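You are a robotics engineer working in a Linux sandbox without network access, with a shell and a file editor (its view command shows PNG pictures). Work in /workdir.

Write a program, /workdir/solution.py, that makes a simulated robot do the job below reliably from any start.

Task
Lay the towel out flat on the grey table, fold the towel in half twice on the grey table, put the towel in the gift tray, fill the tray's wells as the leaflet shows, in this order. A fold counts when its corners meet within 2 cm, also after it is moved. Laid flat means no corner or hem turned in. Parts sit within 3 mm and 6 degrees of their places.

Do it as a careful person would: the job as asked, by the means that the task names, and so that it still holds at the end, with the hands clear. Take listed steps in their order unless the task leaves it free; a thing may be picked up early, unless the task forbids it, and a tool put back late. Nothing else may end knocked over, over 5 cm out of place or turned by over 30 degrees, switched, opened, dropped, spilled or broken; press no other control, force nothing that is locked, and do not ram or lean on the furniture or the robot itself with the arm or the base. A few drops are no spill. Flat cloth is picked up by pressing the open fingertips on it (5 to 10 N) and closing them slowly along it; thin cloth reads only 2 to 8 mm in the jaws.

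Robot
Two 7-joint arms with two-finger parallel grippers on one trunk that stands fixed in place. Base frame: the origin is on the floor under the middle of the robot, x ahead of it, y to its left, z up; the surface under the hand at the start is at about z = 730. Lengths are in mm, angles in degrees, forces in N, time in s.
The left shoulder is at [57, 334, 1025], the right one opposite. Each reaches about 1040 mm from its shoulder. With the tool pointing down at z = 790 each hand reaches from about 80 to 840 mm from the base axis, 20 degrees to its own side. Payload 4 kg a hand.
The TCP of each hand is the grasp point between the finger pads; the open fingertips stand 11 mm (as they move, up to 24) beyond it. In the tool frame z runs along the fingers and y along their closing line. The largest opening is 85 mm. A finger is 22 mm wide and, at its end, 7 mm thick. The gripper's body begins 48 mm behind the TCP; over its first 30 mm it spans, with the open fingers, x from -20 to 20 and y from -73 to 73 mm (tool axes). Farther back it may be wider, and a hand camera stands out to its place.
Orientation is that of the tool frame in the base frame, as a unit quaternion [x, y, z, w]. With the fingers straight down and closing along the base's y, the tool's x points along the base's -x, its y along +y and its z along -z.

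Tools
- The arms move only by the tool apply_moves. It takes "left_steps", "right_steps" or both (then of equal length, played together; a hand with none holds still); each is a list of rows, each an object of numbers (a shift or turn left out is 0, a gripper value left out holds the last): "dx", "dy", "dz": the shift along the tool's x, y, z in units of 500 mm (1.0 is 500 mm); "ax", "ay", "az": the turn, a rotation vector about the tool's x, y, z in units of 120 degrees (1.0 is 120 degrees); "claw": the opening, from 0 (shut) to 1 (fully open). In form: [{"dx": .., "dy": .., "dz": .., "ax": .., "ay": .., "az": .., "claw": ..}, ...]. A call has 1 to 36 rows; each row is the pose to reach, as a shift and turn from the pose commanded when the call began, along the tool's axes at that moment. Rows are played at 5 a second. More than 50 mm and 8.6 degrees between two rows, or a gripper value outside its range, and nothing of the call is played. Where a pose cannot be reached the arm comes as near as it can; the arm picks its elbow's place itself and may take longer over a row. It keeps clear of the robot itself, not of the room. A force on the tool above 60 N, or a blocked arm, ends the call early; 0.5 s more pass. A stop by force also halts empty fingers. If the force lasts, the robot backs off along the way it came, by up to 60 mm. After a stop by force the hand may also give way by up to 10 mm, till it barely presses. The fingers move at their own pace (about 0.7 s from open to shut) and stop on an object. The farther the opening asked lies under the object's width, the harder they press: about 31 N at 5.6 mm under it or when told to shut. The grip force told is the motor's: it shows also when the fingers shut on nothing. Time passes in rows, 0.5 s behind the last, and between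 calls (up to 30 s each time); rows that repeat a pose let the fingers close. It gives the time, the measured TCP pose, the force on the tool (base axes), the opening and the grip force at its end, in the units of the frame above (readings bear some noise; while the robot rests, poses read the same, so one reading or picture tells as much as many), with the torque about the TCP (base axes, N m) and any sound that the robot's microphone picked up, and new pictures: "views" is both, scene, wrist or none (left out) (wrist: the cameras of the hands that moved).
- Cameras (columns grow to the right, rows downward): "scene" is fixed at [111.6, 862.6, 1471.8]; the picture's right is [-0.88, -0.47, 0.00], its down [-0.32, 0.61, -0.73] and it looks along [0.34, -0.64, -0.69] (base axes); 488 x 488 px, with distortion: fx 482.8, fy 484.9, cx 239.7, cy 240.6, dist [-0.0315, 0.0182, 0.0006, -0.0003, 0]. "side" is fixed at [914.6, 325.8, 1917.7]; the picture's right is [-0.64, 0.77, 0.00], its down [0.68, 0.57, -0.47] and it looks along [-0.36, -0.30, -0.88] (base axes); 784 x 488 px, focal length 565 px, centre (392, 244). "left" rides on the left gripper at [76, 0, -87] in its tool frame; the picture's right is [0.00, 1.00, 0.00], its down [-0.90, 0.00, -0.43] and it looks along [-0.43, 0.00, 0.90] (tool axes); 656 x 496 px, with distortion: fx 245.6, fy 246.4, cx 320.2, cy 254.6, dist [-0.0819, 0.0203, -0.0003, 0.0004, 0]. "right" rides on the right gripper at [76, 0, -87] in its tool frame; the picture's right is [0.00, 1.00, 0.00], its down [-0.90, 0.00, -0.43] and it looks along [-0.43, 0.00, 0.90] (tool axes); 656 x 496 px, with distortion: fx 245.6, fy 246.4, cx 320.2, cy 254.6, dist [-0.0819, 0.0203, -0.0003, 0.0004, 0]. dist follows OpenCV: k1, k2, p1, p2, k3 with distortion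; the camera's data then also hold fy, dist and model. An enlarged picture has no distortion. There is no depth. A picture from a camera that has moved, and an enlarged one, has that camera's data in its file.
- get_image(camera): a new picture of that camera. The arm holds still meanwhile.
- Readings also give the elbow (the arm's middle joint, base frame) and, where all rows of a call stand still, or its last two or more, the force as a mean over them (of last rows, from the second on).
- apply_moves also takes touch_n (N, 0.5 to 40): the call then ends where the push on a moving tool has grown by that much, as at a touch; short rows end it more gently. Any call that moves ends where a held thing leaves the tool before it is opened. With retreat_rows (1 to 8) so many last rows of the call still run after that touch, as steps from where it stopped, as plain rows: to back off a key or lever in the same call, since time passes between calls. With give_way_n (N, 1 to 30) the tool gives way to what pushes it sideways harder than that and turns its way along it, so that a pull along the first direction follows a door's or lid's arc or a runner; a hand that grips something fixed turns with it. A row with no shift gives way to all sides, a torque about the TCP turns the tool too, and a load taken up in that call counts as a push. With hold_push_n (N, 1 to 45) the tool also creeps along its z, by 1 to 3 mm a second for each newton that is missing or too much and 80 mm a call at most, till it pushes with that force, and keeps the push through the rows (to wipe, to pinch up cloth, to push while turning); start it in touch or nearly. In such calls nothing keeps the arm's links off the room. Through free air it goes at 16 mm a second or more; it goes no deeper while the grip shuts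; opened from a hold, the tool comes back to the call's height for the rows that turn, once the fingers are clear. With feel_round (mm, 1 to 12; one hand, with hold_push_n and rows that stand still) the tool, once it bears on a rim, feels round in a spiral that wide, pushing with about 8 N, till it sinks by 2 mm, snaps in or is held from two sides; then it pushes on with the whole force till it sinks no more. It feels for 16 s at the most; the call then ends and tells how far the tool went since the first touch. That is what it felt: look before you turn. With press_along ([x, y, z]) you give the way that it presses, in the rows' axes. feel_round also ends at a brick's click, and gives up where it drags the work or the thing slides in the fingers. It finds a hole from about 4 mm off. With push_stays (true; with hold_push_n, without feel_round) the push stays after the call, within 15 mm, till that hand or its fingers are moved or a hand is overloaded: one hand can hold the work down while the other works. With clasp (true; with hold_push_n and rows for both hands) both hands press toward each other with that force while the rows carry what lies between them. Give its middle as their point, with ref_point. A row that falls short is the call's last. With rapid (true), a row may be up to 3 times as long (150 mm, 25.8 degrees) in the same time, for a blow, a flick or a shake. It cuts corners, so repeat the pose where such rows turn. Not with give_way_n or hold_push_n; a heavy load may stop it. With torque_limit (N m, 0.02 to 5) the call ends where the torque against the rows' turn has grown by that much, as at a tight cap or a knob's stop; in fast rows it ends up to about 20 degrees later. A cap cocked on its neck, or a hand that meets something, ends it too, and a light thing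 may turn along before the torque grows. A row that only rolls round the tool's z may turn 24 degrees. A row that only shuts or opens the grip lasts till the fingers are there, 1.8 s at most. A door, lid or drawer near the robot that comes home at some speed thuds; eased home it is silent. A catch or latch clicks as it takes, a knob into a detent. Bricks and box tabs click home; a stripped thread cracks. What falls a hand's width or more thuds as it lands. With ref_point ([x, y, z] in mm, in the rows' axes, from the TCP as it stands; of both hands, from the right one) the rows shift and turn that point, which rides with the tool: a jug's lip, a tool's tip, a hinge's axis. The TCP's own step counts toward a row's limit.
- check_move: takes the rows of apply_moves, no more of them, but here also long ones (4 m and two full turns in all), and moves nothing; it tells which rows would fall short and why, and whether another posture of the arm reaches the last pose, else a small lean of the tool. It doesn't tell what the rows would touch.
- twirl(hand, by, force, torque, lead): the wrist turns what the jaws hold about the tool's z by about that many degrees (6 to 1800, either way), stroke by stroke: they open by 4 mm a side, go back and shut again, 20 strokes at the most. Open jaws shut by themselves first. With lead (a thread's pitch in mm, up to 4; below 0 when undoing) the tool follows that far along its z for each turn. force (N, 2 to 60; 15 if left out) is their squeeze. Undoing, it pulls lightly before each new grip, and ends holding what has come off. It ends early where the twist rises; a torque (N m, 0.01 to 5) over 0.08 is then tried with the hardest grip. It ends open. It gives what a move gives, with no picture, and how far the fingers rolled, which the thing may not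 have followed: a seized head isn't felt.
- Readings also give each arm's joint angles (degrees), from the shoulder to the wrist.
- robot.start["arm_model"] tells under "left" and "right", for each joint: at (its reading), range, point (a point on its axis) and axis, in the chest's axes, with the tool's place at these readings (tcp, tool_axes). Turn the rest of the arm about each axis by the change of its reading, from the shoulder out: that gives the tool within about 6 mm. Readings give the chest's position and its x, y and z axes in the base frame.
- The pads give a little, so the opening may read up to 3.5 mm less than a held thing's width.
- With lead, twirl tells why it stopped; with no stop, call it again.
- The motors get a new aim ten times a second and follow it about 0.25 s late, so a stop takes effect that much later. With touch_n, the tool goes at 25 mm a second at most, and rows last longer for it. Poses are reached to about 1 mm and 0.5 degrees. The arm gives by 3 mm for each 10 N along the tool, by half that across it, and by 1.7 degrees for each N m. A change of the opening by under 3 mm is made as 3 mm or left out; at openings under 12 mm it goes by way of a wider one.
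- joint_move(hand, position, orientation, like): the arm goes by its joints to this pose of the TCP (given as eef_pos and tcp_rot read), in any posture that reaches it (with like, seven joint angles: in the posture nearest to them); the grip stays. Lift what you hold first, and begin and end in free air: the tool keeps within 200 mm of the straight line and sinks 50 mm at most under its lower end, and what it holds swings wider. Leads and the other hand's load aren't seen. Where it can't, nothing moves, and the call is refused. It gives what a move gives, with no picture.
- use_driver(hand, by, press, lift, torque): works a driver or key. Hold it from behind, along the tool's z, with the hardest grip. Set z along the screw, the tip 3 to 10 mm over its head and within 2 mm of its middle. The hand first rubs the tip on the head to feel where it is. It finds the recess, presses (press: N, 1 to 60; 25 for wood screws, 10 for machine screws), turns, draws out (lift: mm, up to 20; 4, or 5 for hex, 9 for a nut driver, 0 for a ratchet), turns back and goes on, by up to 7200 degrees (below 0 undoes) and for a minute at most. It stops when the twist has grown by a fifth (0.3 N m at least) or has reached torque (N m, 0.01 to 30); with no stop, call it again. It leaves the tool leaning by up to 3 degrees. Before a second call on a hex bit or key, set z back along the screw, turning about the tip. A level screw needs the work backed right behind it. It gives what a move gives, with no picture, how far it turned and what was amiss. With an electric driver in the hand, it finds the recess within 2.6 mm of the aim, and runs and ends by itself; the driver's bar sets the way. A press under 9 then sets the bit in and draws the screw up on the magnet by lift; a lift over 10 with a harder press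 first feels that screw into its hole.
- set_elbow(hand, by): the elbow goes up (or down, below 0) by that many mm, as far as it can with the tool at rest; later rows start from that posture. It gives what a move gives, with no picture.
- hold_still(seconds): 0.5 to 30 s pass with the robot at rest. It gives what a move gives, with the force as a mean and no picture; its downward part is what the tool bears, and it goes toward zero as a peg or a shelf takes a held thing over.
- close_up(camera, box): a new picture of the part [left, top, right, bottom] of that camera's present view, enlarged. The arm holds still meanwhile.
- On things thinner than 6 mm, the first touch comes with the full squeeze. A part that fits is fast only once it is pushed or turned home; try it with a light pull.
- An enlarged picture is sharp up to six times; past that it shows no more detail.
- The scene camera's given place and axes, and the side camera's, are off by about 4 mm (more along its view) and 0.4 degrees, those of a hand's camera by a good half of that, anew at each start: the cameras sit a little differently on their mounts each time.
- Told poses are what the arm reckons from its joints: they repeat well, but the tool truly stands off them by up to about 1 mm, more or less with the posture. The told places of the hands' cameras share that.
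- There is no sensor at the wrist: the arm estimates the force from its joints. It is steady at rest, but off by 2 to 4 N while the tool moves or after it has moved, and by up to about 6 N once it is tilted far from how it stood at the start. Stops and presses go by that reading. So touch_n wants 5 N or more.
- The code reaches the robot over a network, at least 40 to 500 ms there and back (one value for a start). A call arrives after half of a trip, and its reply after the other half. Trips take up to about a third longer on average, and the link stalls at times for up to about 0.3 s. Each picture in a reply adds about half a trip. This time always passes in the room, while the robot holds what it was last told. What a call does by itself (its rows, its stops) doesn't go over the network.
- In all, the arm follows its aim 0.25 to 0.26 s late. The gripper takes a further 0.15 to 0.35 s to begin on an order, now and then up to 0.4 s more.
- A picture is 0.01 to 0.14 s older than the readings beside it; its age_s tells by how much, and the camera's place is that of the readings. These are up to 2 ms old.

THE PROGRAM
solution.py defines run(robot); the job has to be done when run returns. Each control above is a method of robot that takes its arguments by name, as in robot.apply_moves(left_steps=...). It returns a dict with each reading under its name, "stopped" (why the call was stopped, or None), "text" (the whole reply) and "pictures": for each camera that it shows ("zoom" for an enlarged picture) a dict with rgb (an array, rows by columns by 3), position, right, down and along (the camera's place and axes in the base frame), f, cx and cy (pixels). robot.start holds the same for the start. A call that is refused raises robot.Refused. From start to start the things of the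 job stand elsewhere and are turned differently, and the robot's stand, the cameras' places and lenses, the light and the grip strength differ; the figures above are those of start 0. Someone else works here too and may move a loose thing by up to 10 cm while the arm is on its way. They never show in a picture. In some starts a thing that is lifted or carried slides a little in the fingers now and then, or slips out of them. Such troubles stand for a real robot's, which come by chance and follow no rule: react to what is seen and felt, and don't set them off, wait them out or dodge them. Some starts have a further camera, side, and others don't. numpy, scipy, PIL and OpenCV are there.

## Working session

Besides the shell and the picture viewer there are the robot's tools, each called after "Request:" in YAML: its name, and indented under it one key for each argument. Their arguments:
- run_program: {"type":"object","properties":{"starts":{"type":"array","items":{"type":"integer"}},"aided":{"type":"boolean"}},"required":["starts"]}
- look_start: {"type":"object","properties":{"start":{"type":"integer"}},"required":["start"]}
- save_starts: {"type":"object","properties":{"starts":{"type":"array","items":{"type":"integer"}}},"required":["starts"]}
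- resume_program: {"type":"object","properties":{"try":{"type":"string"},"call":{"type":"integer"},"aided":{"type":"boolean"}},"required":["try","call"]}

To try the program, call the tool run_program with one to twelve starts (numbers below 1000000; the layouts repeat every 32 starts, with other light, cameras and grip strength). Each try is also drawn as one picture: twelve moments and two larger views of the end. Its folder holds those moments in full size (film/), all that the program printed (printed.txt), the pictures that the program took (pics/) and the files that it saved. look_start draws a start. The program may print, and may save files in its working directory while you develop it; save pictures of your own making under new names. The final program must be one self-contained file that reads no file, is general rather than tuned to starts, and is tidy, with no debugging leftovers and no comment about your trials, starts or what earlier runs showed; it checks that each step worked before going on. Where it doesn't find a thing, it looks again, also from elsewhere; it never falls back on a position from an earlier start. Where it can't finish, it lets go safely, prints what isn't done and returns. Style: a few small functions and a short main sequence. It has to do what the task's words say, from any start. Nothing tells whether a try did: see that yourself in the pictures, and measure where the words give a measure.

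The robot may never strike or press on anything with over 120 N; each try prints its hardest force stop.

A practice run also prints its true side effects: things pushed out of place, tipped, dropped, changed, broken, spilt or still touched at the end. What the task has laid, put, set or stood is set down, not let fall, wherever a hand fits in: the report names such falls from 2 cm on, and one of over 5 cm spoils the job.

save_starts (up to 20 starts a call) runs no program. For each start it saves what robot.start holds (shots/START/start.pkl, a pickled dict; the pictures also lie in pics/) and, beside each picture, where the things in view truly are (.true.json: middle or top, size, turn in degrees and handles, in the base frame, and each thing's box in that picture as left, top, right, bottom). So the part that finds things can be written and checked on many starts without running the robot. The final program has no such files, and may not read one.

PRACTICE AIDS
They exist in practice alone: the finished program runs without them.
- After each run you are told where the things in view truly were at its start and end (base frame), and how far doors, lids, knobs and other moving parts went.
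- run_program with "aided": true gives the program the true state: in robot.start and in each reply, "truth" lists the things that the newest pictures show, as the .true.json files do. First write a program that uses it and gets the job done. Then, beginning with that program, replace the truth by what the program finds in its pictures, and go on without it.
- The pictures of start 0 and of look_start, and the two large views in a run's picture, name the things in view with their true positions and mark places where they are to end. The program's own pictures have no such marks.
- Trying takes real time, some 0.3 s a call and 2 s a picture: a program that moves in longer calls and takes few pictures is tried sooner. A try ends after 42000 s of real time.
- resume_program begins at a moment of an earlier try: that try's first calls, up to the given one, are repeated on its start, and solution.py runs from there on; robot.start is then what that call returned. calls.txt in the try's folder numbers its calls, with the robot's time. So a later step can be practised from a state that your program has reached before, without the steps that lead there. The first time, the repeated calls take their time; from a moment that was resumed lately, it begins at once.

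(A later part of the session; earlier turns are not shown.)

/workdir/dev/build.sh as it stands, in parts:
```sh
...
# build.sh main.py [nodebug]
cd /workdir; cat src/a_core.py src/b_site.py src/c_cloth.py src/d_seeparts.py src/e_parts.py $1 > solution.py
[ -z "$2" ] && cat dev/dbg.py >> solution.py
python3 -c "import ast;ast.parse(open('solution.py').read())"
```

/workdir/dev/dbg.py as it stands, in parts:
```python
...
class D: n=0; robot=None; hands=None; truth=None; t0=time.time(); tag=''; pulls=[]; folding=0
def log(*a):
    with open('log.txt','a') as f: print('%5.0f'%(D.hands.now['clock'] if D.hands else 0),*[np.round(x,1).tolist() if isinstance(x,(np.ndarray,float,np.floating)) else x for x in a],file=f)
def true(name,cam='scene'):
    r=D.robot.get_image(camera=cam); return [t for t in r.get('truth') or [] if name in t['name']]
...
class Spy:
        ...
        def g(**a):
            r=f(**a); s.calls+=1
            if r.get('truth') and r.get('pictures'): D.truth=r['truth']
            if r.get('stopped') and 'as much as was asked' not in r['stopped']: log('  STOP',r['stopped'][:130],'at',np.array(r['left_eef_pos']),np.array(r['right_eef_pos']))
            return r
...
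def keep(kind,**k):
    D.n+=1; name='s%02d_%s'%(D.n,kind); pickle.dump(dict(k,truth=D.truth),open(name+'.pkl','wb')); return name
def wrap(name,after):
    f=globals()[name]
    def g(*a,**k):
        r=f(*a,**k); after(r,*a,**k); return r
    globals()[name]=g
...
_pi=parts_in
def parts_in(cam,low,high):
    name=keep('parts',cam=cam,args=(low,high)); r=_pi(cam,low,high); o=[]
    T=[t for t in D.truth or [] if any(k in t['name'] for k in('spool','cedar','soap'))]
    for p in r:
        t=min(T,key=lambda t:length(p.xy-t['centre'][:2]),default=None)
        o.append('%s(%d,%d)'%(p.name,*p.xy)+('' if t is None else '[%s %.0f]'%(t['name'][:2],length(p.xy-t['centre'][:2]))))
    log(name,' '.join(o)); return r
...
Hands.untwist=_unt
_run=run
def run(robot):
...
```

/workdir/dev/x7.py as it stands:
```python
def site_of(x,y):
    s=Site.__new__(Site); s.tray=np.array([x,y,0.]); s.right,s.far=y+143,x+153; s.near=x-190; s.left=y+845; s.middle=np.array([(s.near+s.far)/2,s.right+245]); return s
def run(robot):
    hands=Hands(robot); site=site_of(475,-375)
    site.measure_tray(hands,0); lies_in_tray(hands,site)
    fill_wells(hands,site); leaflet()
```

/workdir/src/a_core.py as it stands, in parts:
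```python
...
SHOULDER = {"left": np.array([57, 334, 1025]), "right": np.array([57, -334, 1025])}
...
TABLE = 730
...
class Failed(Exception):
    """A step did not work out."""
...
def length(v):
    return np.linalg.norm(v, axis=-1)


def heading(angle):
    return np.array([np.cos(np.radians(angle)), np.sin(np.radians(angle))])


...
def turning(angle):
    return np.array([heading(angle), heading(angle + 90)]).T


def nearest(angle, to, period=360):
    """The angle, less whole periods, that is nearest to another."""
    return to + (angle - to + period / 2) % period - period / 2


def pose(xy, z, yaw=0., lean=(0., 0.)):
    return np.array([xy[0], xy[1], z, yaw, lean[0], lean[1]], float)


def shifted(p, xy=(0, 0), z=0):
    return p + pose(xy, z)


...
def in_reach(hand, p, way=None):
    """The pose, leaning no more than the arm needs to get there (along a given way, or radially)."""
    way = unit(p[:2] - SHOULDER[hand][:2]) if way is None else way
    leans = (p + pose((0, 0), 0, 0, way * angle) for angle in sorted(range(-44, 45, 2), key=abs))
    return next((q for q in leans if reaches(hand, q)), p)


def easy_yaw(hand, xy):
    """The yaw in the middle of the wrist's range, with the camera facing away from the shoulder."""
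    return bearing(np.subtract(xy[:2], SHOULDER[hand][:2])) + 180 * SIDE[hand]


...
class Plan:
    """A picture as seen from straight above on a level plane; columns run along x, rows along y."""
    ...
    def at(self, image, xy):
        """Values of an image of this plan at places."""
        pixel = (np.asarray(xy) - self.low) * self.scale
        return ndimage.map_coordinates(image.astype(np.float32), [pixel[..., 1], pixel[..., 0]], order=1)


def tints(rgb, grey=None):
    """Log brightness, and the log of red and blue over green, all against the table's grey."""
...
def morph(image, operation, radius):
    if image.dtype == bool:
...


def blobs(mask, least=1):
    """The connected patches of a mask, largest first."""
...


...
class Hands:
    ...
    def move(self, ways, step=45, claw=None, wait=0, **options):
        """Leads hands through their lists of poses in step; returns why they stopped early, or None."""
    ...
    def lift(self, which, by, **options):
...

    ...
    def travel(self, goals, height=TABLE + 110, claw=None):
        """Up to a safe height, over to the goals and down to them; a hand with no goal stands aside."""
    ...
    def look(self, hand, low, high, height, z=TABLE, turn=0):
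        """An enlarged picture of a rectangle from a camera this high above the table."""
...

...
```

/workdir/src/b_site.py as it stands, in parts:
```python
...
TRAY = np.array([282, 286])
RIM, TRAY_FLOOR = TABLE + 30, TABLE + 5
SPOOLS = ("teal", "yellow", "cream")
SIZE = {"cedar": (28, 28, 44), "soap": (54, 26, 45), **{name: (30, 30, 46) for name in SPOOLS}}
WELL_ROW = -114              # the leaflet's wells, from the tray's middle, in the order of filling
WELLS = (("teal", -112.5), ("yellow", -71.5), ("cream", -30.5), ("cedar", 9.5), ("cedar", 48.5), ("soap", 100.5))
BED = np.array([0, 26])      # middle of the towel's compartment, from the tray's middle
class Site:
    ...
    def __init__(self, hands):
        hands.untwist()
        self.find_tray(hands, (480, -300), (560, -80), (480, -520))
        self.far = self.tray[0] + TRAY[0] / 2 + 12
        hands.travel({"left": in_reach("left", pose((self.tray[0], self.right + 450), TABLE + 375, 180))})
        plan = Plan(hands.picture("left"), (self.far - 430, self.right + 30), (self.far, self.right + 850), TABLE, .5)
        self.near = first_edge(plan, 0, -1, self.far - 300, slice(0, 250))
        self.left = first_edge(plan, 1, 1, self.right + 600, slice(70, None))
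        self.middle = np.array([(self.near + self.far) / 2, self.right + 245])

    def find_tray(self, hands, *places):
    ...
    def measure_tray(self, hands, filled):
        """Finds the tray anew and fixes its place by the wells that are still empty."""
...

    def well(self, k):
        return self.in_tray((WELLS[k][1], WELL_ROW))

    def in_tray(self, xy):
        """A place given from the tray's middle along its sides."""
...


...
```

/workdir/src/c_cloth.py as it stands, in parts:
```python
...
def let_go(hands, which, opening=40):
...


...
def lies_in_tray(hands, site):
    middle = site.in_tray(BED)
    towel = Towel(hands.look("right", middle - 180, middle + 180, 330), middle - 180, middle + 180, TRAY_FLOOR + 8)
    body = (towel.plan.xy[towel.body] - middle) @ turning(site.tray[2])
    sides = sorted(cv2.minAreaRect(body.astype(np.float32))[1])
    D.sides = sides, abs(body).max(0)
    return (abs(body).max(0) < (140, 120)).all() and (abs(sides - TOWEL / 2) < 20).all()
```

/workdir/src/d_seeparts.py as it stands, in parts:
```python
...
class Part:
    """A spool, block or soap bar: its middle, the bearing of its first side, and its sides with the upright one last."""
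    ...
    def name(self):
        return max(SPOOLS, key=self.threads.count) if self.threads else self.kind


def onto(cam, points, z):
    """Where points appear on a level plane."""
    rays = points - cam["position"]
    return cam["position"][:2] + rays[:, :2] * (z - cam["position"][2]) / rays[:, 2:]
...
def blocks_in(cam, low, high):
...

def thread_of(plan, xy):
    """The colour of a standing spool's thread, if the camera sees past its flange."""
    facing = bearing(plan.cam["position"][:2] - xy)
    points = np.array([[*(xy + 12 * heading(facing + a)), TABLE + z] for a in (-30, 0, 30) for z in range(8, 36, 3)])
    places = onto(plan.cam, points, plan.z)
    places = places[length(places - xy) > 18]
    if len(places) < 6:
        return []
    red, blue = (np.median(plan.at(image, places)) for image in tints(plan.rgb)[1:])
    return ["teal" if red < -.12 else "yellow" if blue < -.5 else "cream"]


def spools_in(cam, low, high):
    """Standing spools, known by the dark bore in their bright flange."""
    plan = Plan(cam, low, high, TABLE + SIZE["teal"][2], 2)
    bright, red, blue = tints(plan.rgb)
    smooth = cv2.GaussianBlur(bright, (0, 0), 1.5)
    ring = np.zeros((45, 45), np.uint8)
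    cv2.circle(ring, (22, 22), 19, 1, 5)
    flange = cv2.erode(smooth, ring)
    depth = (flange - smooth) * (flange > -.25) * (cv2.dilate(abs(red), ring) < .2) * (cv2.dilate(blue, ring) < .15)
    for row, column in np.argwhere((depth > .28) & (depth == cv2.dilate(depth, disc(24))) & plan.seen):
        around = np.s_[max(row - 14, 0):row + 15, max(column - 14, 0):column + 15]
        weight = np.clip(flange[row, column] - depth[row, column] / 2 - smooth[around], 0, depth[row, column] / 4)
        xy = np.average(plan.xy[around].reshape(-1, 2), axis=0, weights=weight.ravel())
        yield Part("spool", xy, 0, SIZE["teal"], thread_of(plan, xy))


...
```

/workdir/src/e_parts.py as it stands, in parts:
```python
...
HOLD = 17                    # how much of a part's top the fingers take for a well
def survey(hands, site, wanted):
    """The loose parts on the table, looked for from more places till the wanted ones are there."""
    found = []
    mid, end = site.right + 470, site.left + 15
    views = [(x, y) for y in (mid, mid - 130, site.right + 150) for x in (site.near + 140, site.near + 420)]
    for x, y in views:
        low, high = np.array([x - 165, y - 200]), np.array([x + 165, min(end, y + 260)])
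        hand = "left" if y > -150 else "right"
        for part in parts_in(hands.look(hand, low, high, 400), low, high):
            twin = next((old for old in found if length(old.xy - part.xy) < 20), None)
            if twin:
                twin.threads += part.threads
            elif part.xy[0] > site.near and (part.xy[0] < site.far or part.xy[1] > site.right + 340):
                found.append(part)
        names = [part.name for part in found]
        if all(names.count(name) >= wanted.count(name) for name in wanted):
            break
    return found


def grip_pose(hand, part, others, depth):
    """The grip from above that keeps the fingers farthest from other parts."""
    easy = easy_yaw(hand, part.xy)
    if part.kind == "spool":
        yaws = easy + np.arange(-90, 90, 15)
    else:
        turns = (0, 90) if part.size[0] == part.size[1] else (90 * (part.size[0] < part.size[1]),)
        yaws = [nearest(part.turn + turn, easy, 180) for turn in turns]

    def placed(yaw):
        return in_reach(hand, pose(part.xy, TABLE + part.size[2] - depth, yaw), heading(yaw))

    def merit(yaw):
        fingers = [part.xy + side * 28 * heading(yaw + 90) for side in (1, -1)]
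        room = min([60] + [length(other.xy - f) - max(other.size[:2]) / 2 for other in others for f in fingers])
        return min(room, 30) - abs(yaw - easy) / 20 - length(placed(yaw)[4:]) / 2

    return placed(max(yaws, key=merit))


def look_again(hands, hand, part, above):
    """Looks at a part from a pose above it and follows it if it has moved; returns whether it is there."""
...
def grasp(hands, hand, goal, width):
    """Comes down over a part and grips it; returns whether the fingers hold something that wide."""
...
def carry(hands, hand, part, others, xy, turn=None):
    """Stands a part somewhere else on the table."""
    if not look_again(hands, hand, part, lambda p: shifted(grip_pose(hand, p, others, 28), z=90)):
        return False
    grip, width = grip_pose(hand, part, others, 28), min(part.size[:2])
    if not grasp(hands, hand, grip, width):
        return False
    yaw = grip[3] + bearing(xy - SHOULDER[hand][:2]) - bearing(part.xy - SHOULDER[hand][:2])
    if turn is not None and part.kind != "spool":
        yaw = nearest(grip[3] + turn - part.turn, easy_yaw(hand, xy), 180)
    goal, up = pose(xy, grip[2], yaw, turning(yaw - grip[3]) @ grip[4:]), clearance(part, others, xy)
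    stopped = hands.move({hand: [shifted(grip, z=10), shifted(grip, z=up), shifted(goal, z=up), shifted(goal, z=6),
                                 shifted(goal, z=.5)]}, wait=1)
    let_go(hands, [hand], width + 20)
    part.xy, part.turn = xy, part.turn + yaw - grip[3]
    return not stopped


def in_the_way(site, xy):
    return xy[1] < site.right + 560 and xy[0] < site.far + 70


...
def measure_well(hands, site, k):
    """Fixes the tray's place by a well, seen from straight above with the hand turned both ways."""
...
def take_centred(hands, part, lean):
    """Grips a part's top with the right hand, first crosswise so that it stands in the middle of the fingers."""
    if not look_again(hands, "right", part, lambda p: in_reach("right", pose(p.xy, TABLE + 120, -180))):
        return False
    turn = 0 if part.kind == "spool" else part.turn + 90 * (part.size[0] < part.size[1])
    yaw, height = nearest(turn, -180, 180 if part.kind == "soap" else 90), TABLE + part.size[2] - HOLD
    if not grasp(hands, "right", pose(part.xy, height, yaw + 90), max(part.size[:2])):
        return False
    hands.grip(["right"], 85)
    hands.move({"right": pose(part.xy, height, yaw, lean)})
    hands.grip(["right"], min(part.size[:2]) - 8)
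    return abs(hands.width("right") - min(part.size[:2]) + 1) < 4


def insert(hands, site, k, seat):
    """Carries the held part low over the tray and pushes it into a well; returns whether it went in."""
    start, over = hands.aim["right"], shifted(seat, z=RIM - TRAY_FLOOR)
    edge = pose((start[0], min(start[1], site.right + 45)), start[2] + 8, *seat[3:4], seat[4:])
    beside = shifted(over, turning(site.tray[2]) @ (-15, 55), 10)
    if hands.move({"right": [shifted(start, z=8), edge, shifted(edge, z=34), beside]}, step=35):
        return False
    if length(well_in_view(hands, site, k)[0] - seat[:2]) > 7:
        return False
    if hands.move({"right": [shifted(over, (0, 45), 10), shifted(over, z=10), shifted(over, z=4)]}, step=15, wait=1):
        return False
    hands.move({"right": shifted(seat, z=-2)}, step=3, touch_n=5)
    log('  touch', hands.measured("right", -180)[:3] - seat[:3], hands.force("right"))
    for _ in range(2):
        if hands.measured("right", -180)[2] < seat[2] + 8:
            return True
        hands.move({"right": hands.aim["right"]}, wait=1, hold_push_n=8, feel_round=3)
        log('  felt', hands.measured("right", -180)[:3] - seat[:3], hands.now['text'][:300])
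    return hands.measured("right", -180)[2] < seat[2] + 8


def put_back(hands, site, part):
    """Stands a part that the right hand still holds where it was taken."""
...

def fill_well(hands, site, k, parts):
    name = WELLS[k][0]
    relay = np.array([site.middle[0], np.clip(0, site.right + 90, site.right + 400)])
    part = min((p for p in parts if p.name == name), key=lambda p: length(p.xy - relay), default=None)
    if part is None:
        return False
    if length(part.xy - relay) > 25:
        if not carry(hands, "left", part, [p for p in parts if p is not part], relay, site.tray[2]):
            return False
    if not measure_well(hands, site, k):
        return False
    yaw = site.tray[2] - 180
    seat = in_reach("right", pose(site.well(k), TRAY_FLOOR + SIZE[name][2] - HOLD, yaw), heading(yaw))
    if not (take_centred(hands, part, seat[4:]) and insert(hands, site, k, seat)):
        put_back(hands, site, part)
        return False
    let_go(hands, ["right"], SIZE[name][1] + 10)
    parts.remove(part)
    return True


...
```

View /workdir/dev/m.png

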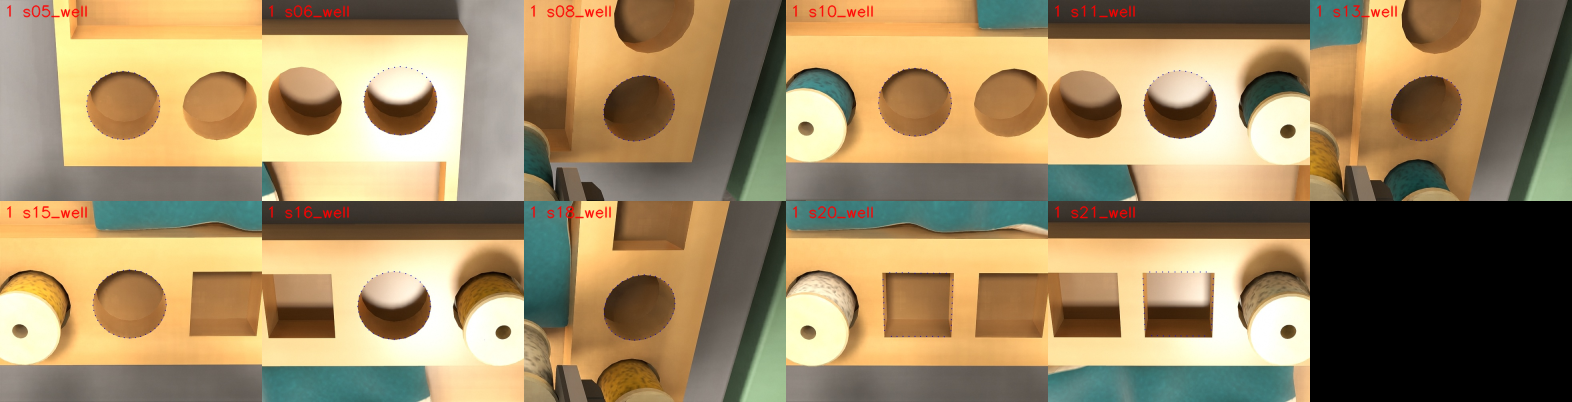

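```bash
cd /workdir; python3 - <<'E'
def rep(s,a,b,new):
    i=s.index(a); j=s.index(b,i+1) if b else len(s); return s[:i]+new+s[j:]
s=open('src/b_site.py').read()
s=s.replace("RIM, TRAY_FLOOR = TABLE + 30, TABLE + 5","RIM, TRAY_FLOOR, WELL_FLOOR = TABLE + 30, TABLE + 5, TABLE + 10")
s=s.replace("        self.middle = np.array([(self.near + self.far) / 2, self.right + 245])\n","        self.middle = np.array([(self.near + self.far) / 2, self.right + 245])\n")
s=s.replace('''    def well(self, k):''','''    def relay(self):
        """The place beside the tray where the hands pass parts to each other."""
        return np.array([self.middle[0], np.clip(80, self.right + 90, self.right + 450)])

    def from_tray(self, xy):
        return (xy - self.tray[:2]) @ turning(self.tray[2])

    def well(self, k):''')
open('src/b_site.py','w').write(s)

s=open('src/c_cloth.py').read()
s=rep(s,"    body = (towel.plan",None,'''    body = site.from_tray(towel.plan.xy[towel.body]) - BED
    sides = np.sort(cv2.minAreaRect(body.astype(np.float32))[1])
    D.sides = sides, abs(body).max(0)
    return (abs(body).max(0) < (142, 120)).all() and (sides > (130, 168)).all() and (sides < (172, 228)).all()
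''')
open('src/c_cloth.py','w').write(s)

s=open('src/d_seeparts.py').read()
s=s.replace('''        return max(SPOOLS, key=self.threads.count) if self.threads else self.kind
''','''        return max(SPOOLS, key=self.threads.count) if self.threads else self.kind

    @property
    def stands(self):
        return self.size[2] == SIZE[self.kind][2]
''')
s=s.replace('''    if len(places) < 6:
        return []
    red, blue = (np.median(plan.at(image, places)) for image in tints(plan.rgb)[1:])
    return ["teal" if red < -.12 else "yellow" if blue < -.5 else "cream"]
''','''    return [colour_at(plan, places)] if len(places) > 5 else []
''').replace('''def thread_of(''','''def colour_at(plan, places):
    red, blue = (np.median(plan.at(image, places)) for image in tints(plan.rgb)[1:])
    return "teal" if red < -.12 else "yellow" if blue < -.5 else "cream"


def thread_of(''')
s=s.replace('SIZE["teal"]','SIZE["spool"]')
s=rep(s,"def parts_in",None,'''def odd_patches(plan, change):
    """Part-sized patches, with their rectangles, where a plan's tints differ from the background by more than shade."""
    odd = (change[0] > .16) | (np.hypot(*change[1:]) > .14 - .2 * np.minimum(change[0], 0))
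    for patch in blobs(morph(morph(odd & plan.seen, cv2.MORPH_OPEN, 1), cv2.MORPH_CLOSE, 7), 350):
        xy, sides, turn = cv2.minAreaRect(plan.xy[patch].astype(np.float32))
        if max(sides) < 90 and not (patch[[0, -1]].any() or patch[:, [0, -1]].any()):
            yield np.array(xy), turn + 90 * (sides[0] < sides[1]), sorted(sides, reverse=True)


def without_broad(maps):
    """Tints less what they have in common over a hand's width."""
    return np.array([image - cv2.resize(ndimage.median_filter(image[::5, ::5], 19, mode="reflect"), image.shape[::-1])
                     for image in maps])


def lying_spools_in(cam, low, high):
    plan = Plan(cam, low, high, TABLE + 17)
    for xy, turn, (long, short) in odd_patches(plan, without_broad(tints(plan.rgb))):
        if 43 < long < 64 and 24 < short < 40:
            thread = colour_at(plan, xy + np.outer(range(-10, 11), heading(turn)))
            yield Part("spool", xy, turn, tuple(np.roll(SIZE["spool"], 1)), [thread])


def parts_in(cam, low, high):
    parts = [*spools_in(cam, low, high), *blocks_in(cam, low, high)]
    return parts + [p for p in lying_spools_in(cam, low, high) if all(length(p.xy - q.xy) > 24 for q in parts)]


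''')
open('src/d_seeparts.py','w').write(s)
s=open('src/b_site.py').read()
s=s.replace("**{name: (30, 30, 46) for name in SPOOLS}}",'**dict.fromkeys(("spool", *SPOOLS), (30, 30, 46))}')
open('src/b_site.py','w').write(s)

s=open('src/e_parts.py').read()
s=s.replace('''    if part.kind == "spool":
        yaws''','''    if part.kind == "spool" and part.stands:
        yaws''')
s=s.replace("def grip_pose(hand, part, others, depth):","def grip_pose(hand, part, others):").replace("TABLE + part.size[2] - depth, yaw)","TABLE + max(7, part.size[2] - 28), yaw)").replace("others, 28)","others)")
s=s.replace('''    if turn is not None and part.kind != "spool":''','''    if turn is not None and not (part.kind == "spool" and part.stands):''')
s=s.replace("shifted(goal, z=.5)]}, wait=1)","shifted(goal, z=.5)]}, step=30, wait=1)")
s=s.replace('''def in_the_way(''','''def lying_way(part):
    """The bearing of the side that should be upright, and the width across it."""
    k = int(part.size[1] == SIZE[part.kind][2])
    return part.turn + 90 * k, part.size[1 - k]


def stand_up(hands, part):
    """Grips a part that lies along y with the left hand leaning far over, and swings it upright."""
    if not look_again(hands, "left", part, lambda p: in_reach("left", pose(p.xy, TABLE + 120, 90))) or part.stands:
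        return
    way, width = lying_way(part)
    yaw = nearest(way, 90, 180)
    if abs(yaw - 90) > 35:
        return
    grip = pose(part.xy - 5 * heading(yaw), TABLE + part.size[2] / 2, yaw, -58 * heading(yaw))
    upright = pose(part.xy, TABLE + SIZE[part.kind][2] / 2 - 6, yaw, 32 * heading(yaw))
    hands.travel({"left": shifted(grip, z=70)})
    if grasp(hands, "left", grip, width):
        if not hands.move({"left": [shifted(grip, z=22), shifted(upright, z=14)]}, wait=1):
            hands.move({"left": shifted(upright, z=-8)}, step=2, touch_n=5)
        hands.grip(["left"], width + 24)
        hands.lift(["left"], 90, step=25)


def in_the_way(''')
s=s.replace("TRAY_FLOOR + SIZE[name][2] - HOLD","WELL_FLOOR + SIZE[name][2] - HOLD").replace("z=RIM - TRAY_FLOOR","z=RIM - WELL_FLOOR")
s=s.replace("shifted(edge, z=34), beside]}, step=35)","shifted(edge, z=30), beside]}, step=25)").replace("(-15, 55), 10)","(-15, 55), 8)").replace("[shifted(over, (0, 45), 10), shifted(over, z=10), shifted(over, z=4)]","[shifted(over, (0, 45), 8), shifted(over, z=8), shifted(over, z=4)]")
s=s.replace("shifted(seat, z=-2)}, step=3","shifted(seat, z=-3)}, step=3").replace("seat[2] + 8","seat[2] + 7")
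s=s.replace('''    if not look_again(hands, "right", part, lambda p: in_reach("right", pose(p.xy, TABLE + 120, -180))):
        return False
''','''    if not (look_again(hands, "right", part, lambda p: in_reach("right", pose(p.xy, TABLE + 120, -180))) and part.stands):
        return False
''')
s=rep(s,"def fill_well(",None,'''def tray_plan(hands, low):
    hands.travel({"left": in_reach("left", pose((380, max(300, low[1] + 700)), TABLE + 290, 180))})
    return Plan(hands.look("right", low, low + 400, 400), low, low + 400, RIM)


def fish_out(hands, site, before):
    """Takes a part that has fallen into or beside the tray, seen as a change since an earlier plan, to the relay."""
    plan = tray_plan(hands, before.low)
    change = np.subtract(*(tints(p.rgb, p.seen) for p in (plan, before)))
    D.fish = plan, before, change
    for xy, turn, sides in odd_patches(plan, without_broad(change)):
        inside = site.from_tray(xy)
        if (abs(inside) < TRAY / 2).all():
            def room(yaw):
                fingers = inside + np.outer((34, -34), heading(yaw + 90 - site.tray[2]))
                return min(0, ((135, 111) - abs(fingers - BED)).min() - 6)

            on_strip = inside[1] < WELL_ROW + 25
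            yaw = site.tray[2] if on_strip else max((turn, turn + 90), key=room)
            grip = pose(xy, RIM + 5 if on_strip else TRAY_FLOOR + 13, nearest(yaw, easy_yaw("right", xy), 180))
            D.fished = xy, turn, sides
            return lift_out(hands, site, in_reach("right", grip, heading(grip[3])), 60 + 10 * (yaw != turn))


def lift_out(hands, site, grip, opening):
    hands.travel({"right": shifted(grip, z=45)}, claw=opening)
    hands.move({"right": grip}, step=5, touch_n=6)
    hands.grip(["right"], 0)
    if hands.width("right") > 20:
        high, down = RIM + 55 - grip[2], pose(site.relay(), grip[2], grip[3], grip[4:])
        if not hands.move({"right": [shifted(grip, z=high), shifted(down, z=high), shifted(down, z=10)]}, step=25):
            hands.move({"right": shifted(down, z=TABLE + 2 - grip[2])}, step=3, touch_n=5)
    let_go(hands, ["right"], opening)


def to_relay(hands, site, name, parts):
    """Brings a part of this name to the relay, upright; returns it, or None where the table needs a new look."""
    relay = site.relay()
    part = min((p for p in parts if p.name == name), key=lambda p: length(p.xy - relay), default=None)
    if part is None:
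        return None
    turn = site.tray[2] if part.stands else 90 + part.turn - lying_way(part)[0]
    if length(part.xy - relay) > 25 or not part.stands and abs(nearest(turn - part.turn, 0, 180)) > 25:
        hand = "left" if length(part.xy - SHOULDER["left"][:2]) < 700 or part.xy[1] > 0 else "right"
        if not carry(hands, hand, part, [p for p in parts if p is not part], relay, turn):
            return None
    return part if part.stands else stand_up(hands, part)


def fill_well(hands, site, k, part):
    if not measure_well(hands, site, k):
        return False
    yaw = site.tray[2] - 180
    seat = in_reach("right", pose(site.well(k), WELL_FLOOR + part.size[2] - HOLD, yaw), heading(yaw))
    if take_centred(hands, part, seat[4:]) and insert(hands, site, k, seat):
        let_go(hands, ["right"], min(part.size) + 10)
        return True
    put_back(hands, site, part)
    return False


def fill_wells(hands, site):
    names = [name for name, _ in WELLS]
    parts = survey(hands, site, names)
    for k, name in enumerate(names):
        before = tray_plan(hands, site.tray[:2] - 200)
        for _ in range(10):
            part = to_relay(hands, site, name, parts)
            if part and fill_well(hands, site, k, part):
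                parts.remove(part)
                break
            parts = survey(hands, site, names[k:])
            if [p.name for p in parts].count(name) < names[k:].count(name):
                fish_out(hands, site, before)
                parts = survey(hands, site, names[k:])
            elif part:
                site.measure_tray(hands, k)
                before = tray_plan(hands, site.tray[:2] - 200)
        else:
            raise Failed(f"the wells are not filled from the {name} one on")
''')
# survey: nearest views first when something is looked for again
s=s.replace("    views = [(x, y) for y in (mid, mid - 130, site.right + 150) for x in (site.near + 140, site.near + 420)]",
"    views = [(x, y) for y in (mid, site.right + 160, mid - 130) for x in (site.near + 160, site.near + 440)]")
s=s.replace("low, high = np.array([x - 165, y - 200]), np.array([x + 165, min(end, y + 260)])","low, high = np.array([x - 185, y - 200]), np.array([x + 185, min(end, y + 260)])")
s=s.replace("elif part.xy[0] > site.near and (","elif part.xy[0] > site.near and part.xy[1] > site.right and (")
open('src/e_parts.py','w').write(s)

s=open('dev/dbg.py').read()
s=s.replace("o.append('%s(%d,%d)'%(p.name,*p.xy)","o.append('%s%s(%d,%d)'%(p.name,'' if p.stands else '_LYING%d'%p.turn,*p.xy)")
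s=s.replace("_run=run","""def tpart(xy):
    t=[t for t in D.robot.get_image(camera='right').get('truth') or [] if any(k in t['name'] for k in('spool','cedar','soap'))]
    t=min(t,key=lambda t:length(xy-t['centre'][:2]),default=None); return t and (t['name'][:6],t['centre'],t['yaw'],t['tilt'])
_lo=lift_out
def lift_out(h,s,g,o):
    log('  lift_out',D.fished[0],'%d'%D.fished[1],np.array(D.fished[2]),tpart(g[:2])); _lo(h,s,g,o)
def _fish(r,*a):
    p,b,c=D.fish; name=keep('fish',after=p.cam,before=b.cam,low=p.low); im=p.rgb[...,::-1].copy()
    for xy,t,sd in odd_patches(p,without_broad(c)): cv2.polylines(im,[cv2.boxPoints((tuple(xy-p.low),tuple(sd),t)).astype(np.int32)],True,(0,0,255))
    cv2.imwrite(name+'.jpg',im); log(name)
wrap('fish_out',_fish)
wrap('stand_up',lambda r,h,p:log('  stand_up',p.name,p.size,tpart(p.xy) or [(t['name'][:6],t['tilt']) for t in true(p.name)]))
_run=run""")
open('dev/dbg.py','w').write(s)
E
cat >> dev/x7.py <<'E'
_ins=insert; DROPPED=set()
def insert(hands,site,k,seat):
    if k in DROPPED: return _ins(hands,site,k,seat)
    DROPPED.add(k); s=hands.aim['right']; at=site.in_tray(np.array([(10,60),(-90,40),(0,20),(30,50),(-20,-20),(20,70)][k]))
    hands.move({'right':[shifted(s,z=42),pose(at+(0,60),s[2]+42,s[3])]}); hands.move({'right':pose(at-(0,80),s[2]+42,s[3])},claw=60,step=30); hands.grip(['right'],0); return False
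E
dev/build.sh dev/x7.py; cd dev; python3 - <<'E'
import glob,pickle,time
exec(''.join(open('/workdir/src/'+f).read() for f in('a_core.py','b_site.py','d_seeparts.py')))
n=0;t0=time.time();F=sorted(glob.glob('/workdir/runs/0[23][681]*/s*parts.pkl'))
for f in F:
    d=pickle.load(open(f,'rb'))
    for p in parts_in(d['cam'],*d['args']):
        if not p.stands:
            T=[t for t in d['truth'] if 'centre' in t]; t=min(T,key=lambda t:length(p.xy-t['centre'][:2])); print(f[14:],p.name,p.xy.round(),t['name'],round(length(p.xy-t['centre'][:2])),t.get('tilt'))
print(len(F),time.time()-t0)
E
```

```text
026_start12/s02_parts.pkl cream [589. 356.] cedar block 148 0
026_start12/s04_parts.pkl cedar [532. 219.] cedar block 3 0
026_start12/s07_parts.pkl cream [530. 219.] cedar block 5 0
026_start12/s09_parts.pkl cream [590. 356.] teal mending spool 122 0
026_start12/s11_parts.pkl cedar [532. 219.] cedar block 3 0
026_start12/s12_parts.pkl cream [530. 219.] cedar block 5 0
026_start12/s14_parts.pkl cedar [534. 219.] cedar block 2 0
026_start12/s14_parts.pkl cream [589. 357.] teal mending spool 122 0
026_start12/s17_parts.pkl cream [530. 216.] cedar block 6 0
026_start12/s19_parts.pkl cream [531. 223.] cedar block 7 0
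026_start12/s19_parts.pkl cream [584. 346.] teal mending spool 112 0
026_start12/s21_parts.pkl cedar [532. 211.] cedar block 8 0
026_start17/s01_parts.pkl cream [259. 199.] teal mending spool 96 0
026_start19/s01_parts.pkl cream [409. 544.] cream mending spool 130 0
026_start19/s02_parts.pkl cedar [679. 494.] cedar block 10 0
026_start19/s04_parts.pkl cedar [524. 364.] cedar block 8 0
028_start12/s02_parts.pkl cream [585. 346.] cedar block 137 0
028_start17/s01_parts.pkl cream [258. 197.] teal mending spool 96 0
028_start19/s01_parts.pkl cream [409. 544.] cream mending spool 130 0
028_start19/s02_parts.pkl cedar [679. 495.] cedar block 9 0
031_start1/s27_parts.pkl cedar [ 466. -278.] cedar block 10 93
031_start1/s33_parts.pkl cedar [ 465. -278.] cedar block 10 93
031_start1/s39_parts.pkl cedar [ 466. -278.] cedar block 10 93
031_start1/s45_parts.pkl cedar [ 466. -278.] cedar block 10 93
031_start1/s51_parts.pkl cedar [ 466. -278.] cedar block 10 93
144 31.28327226638794
```

```bash
cd /workdir; ls; ls src dev; wc -l src/*; cat dev/build.sh
```

```text
dev
pics
runs
shots
solution.py
src
start0
dev:
base.py
build.sh
dbg.py
e1.py
e2.py
e3.py
e4.py
e5.py
kin.py
lg.sh
m.png
m1.png
m2.png
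mont.py
summ.py
summ.txt
summ2.py
t1.py
t2.py
t3.py
t4.py
t5.py
t6.py
t7.py
tm.py
x1.py
x2.py
x3.py
x4.py
x5.py
x6.py
x7.py
xh.py

src:
a_core.py
b_site.py
c_cloth.py
d_seeparts.py
e_parts.py
f_main.py
  304 src/a_core.py
  116 src/b_site.py
  353 src/c_cloth.py
  110 src/d_seeparts.py
  288 src/e_parts.py
   20 src/f_main.py
 1191 total
#!/bin/bash
# build.sh main.py [nodebug]
cd /workdir; cat src/a_core.py src/b_site.py src/c_cloth.py src/d_seeparts.py src/e_parts.py $1 > solution.py
[ -z "$2" ] && cat dev/dbg.py >> solution.py
python3 -c "import ast;ast.parse(open('solution.py').read())"
```

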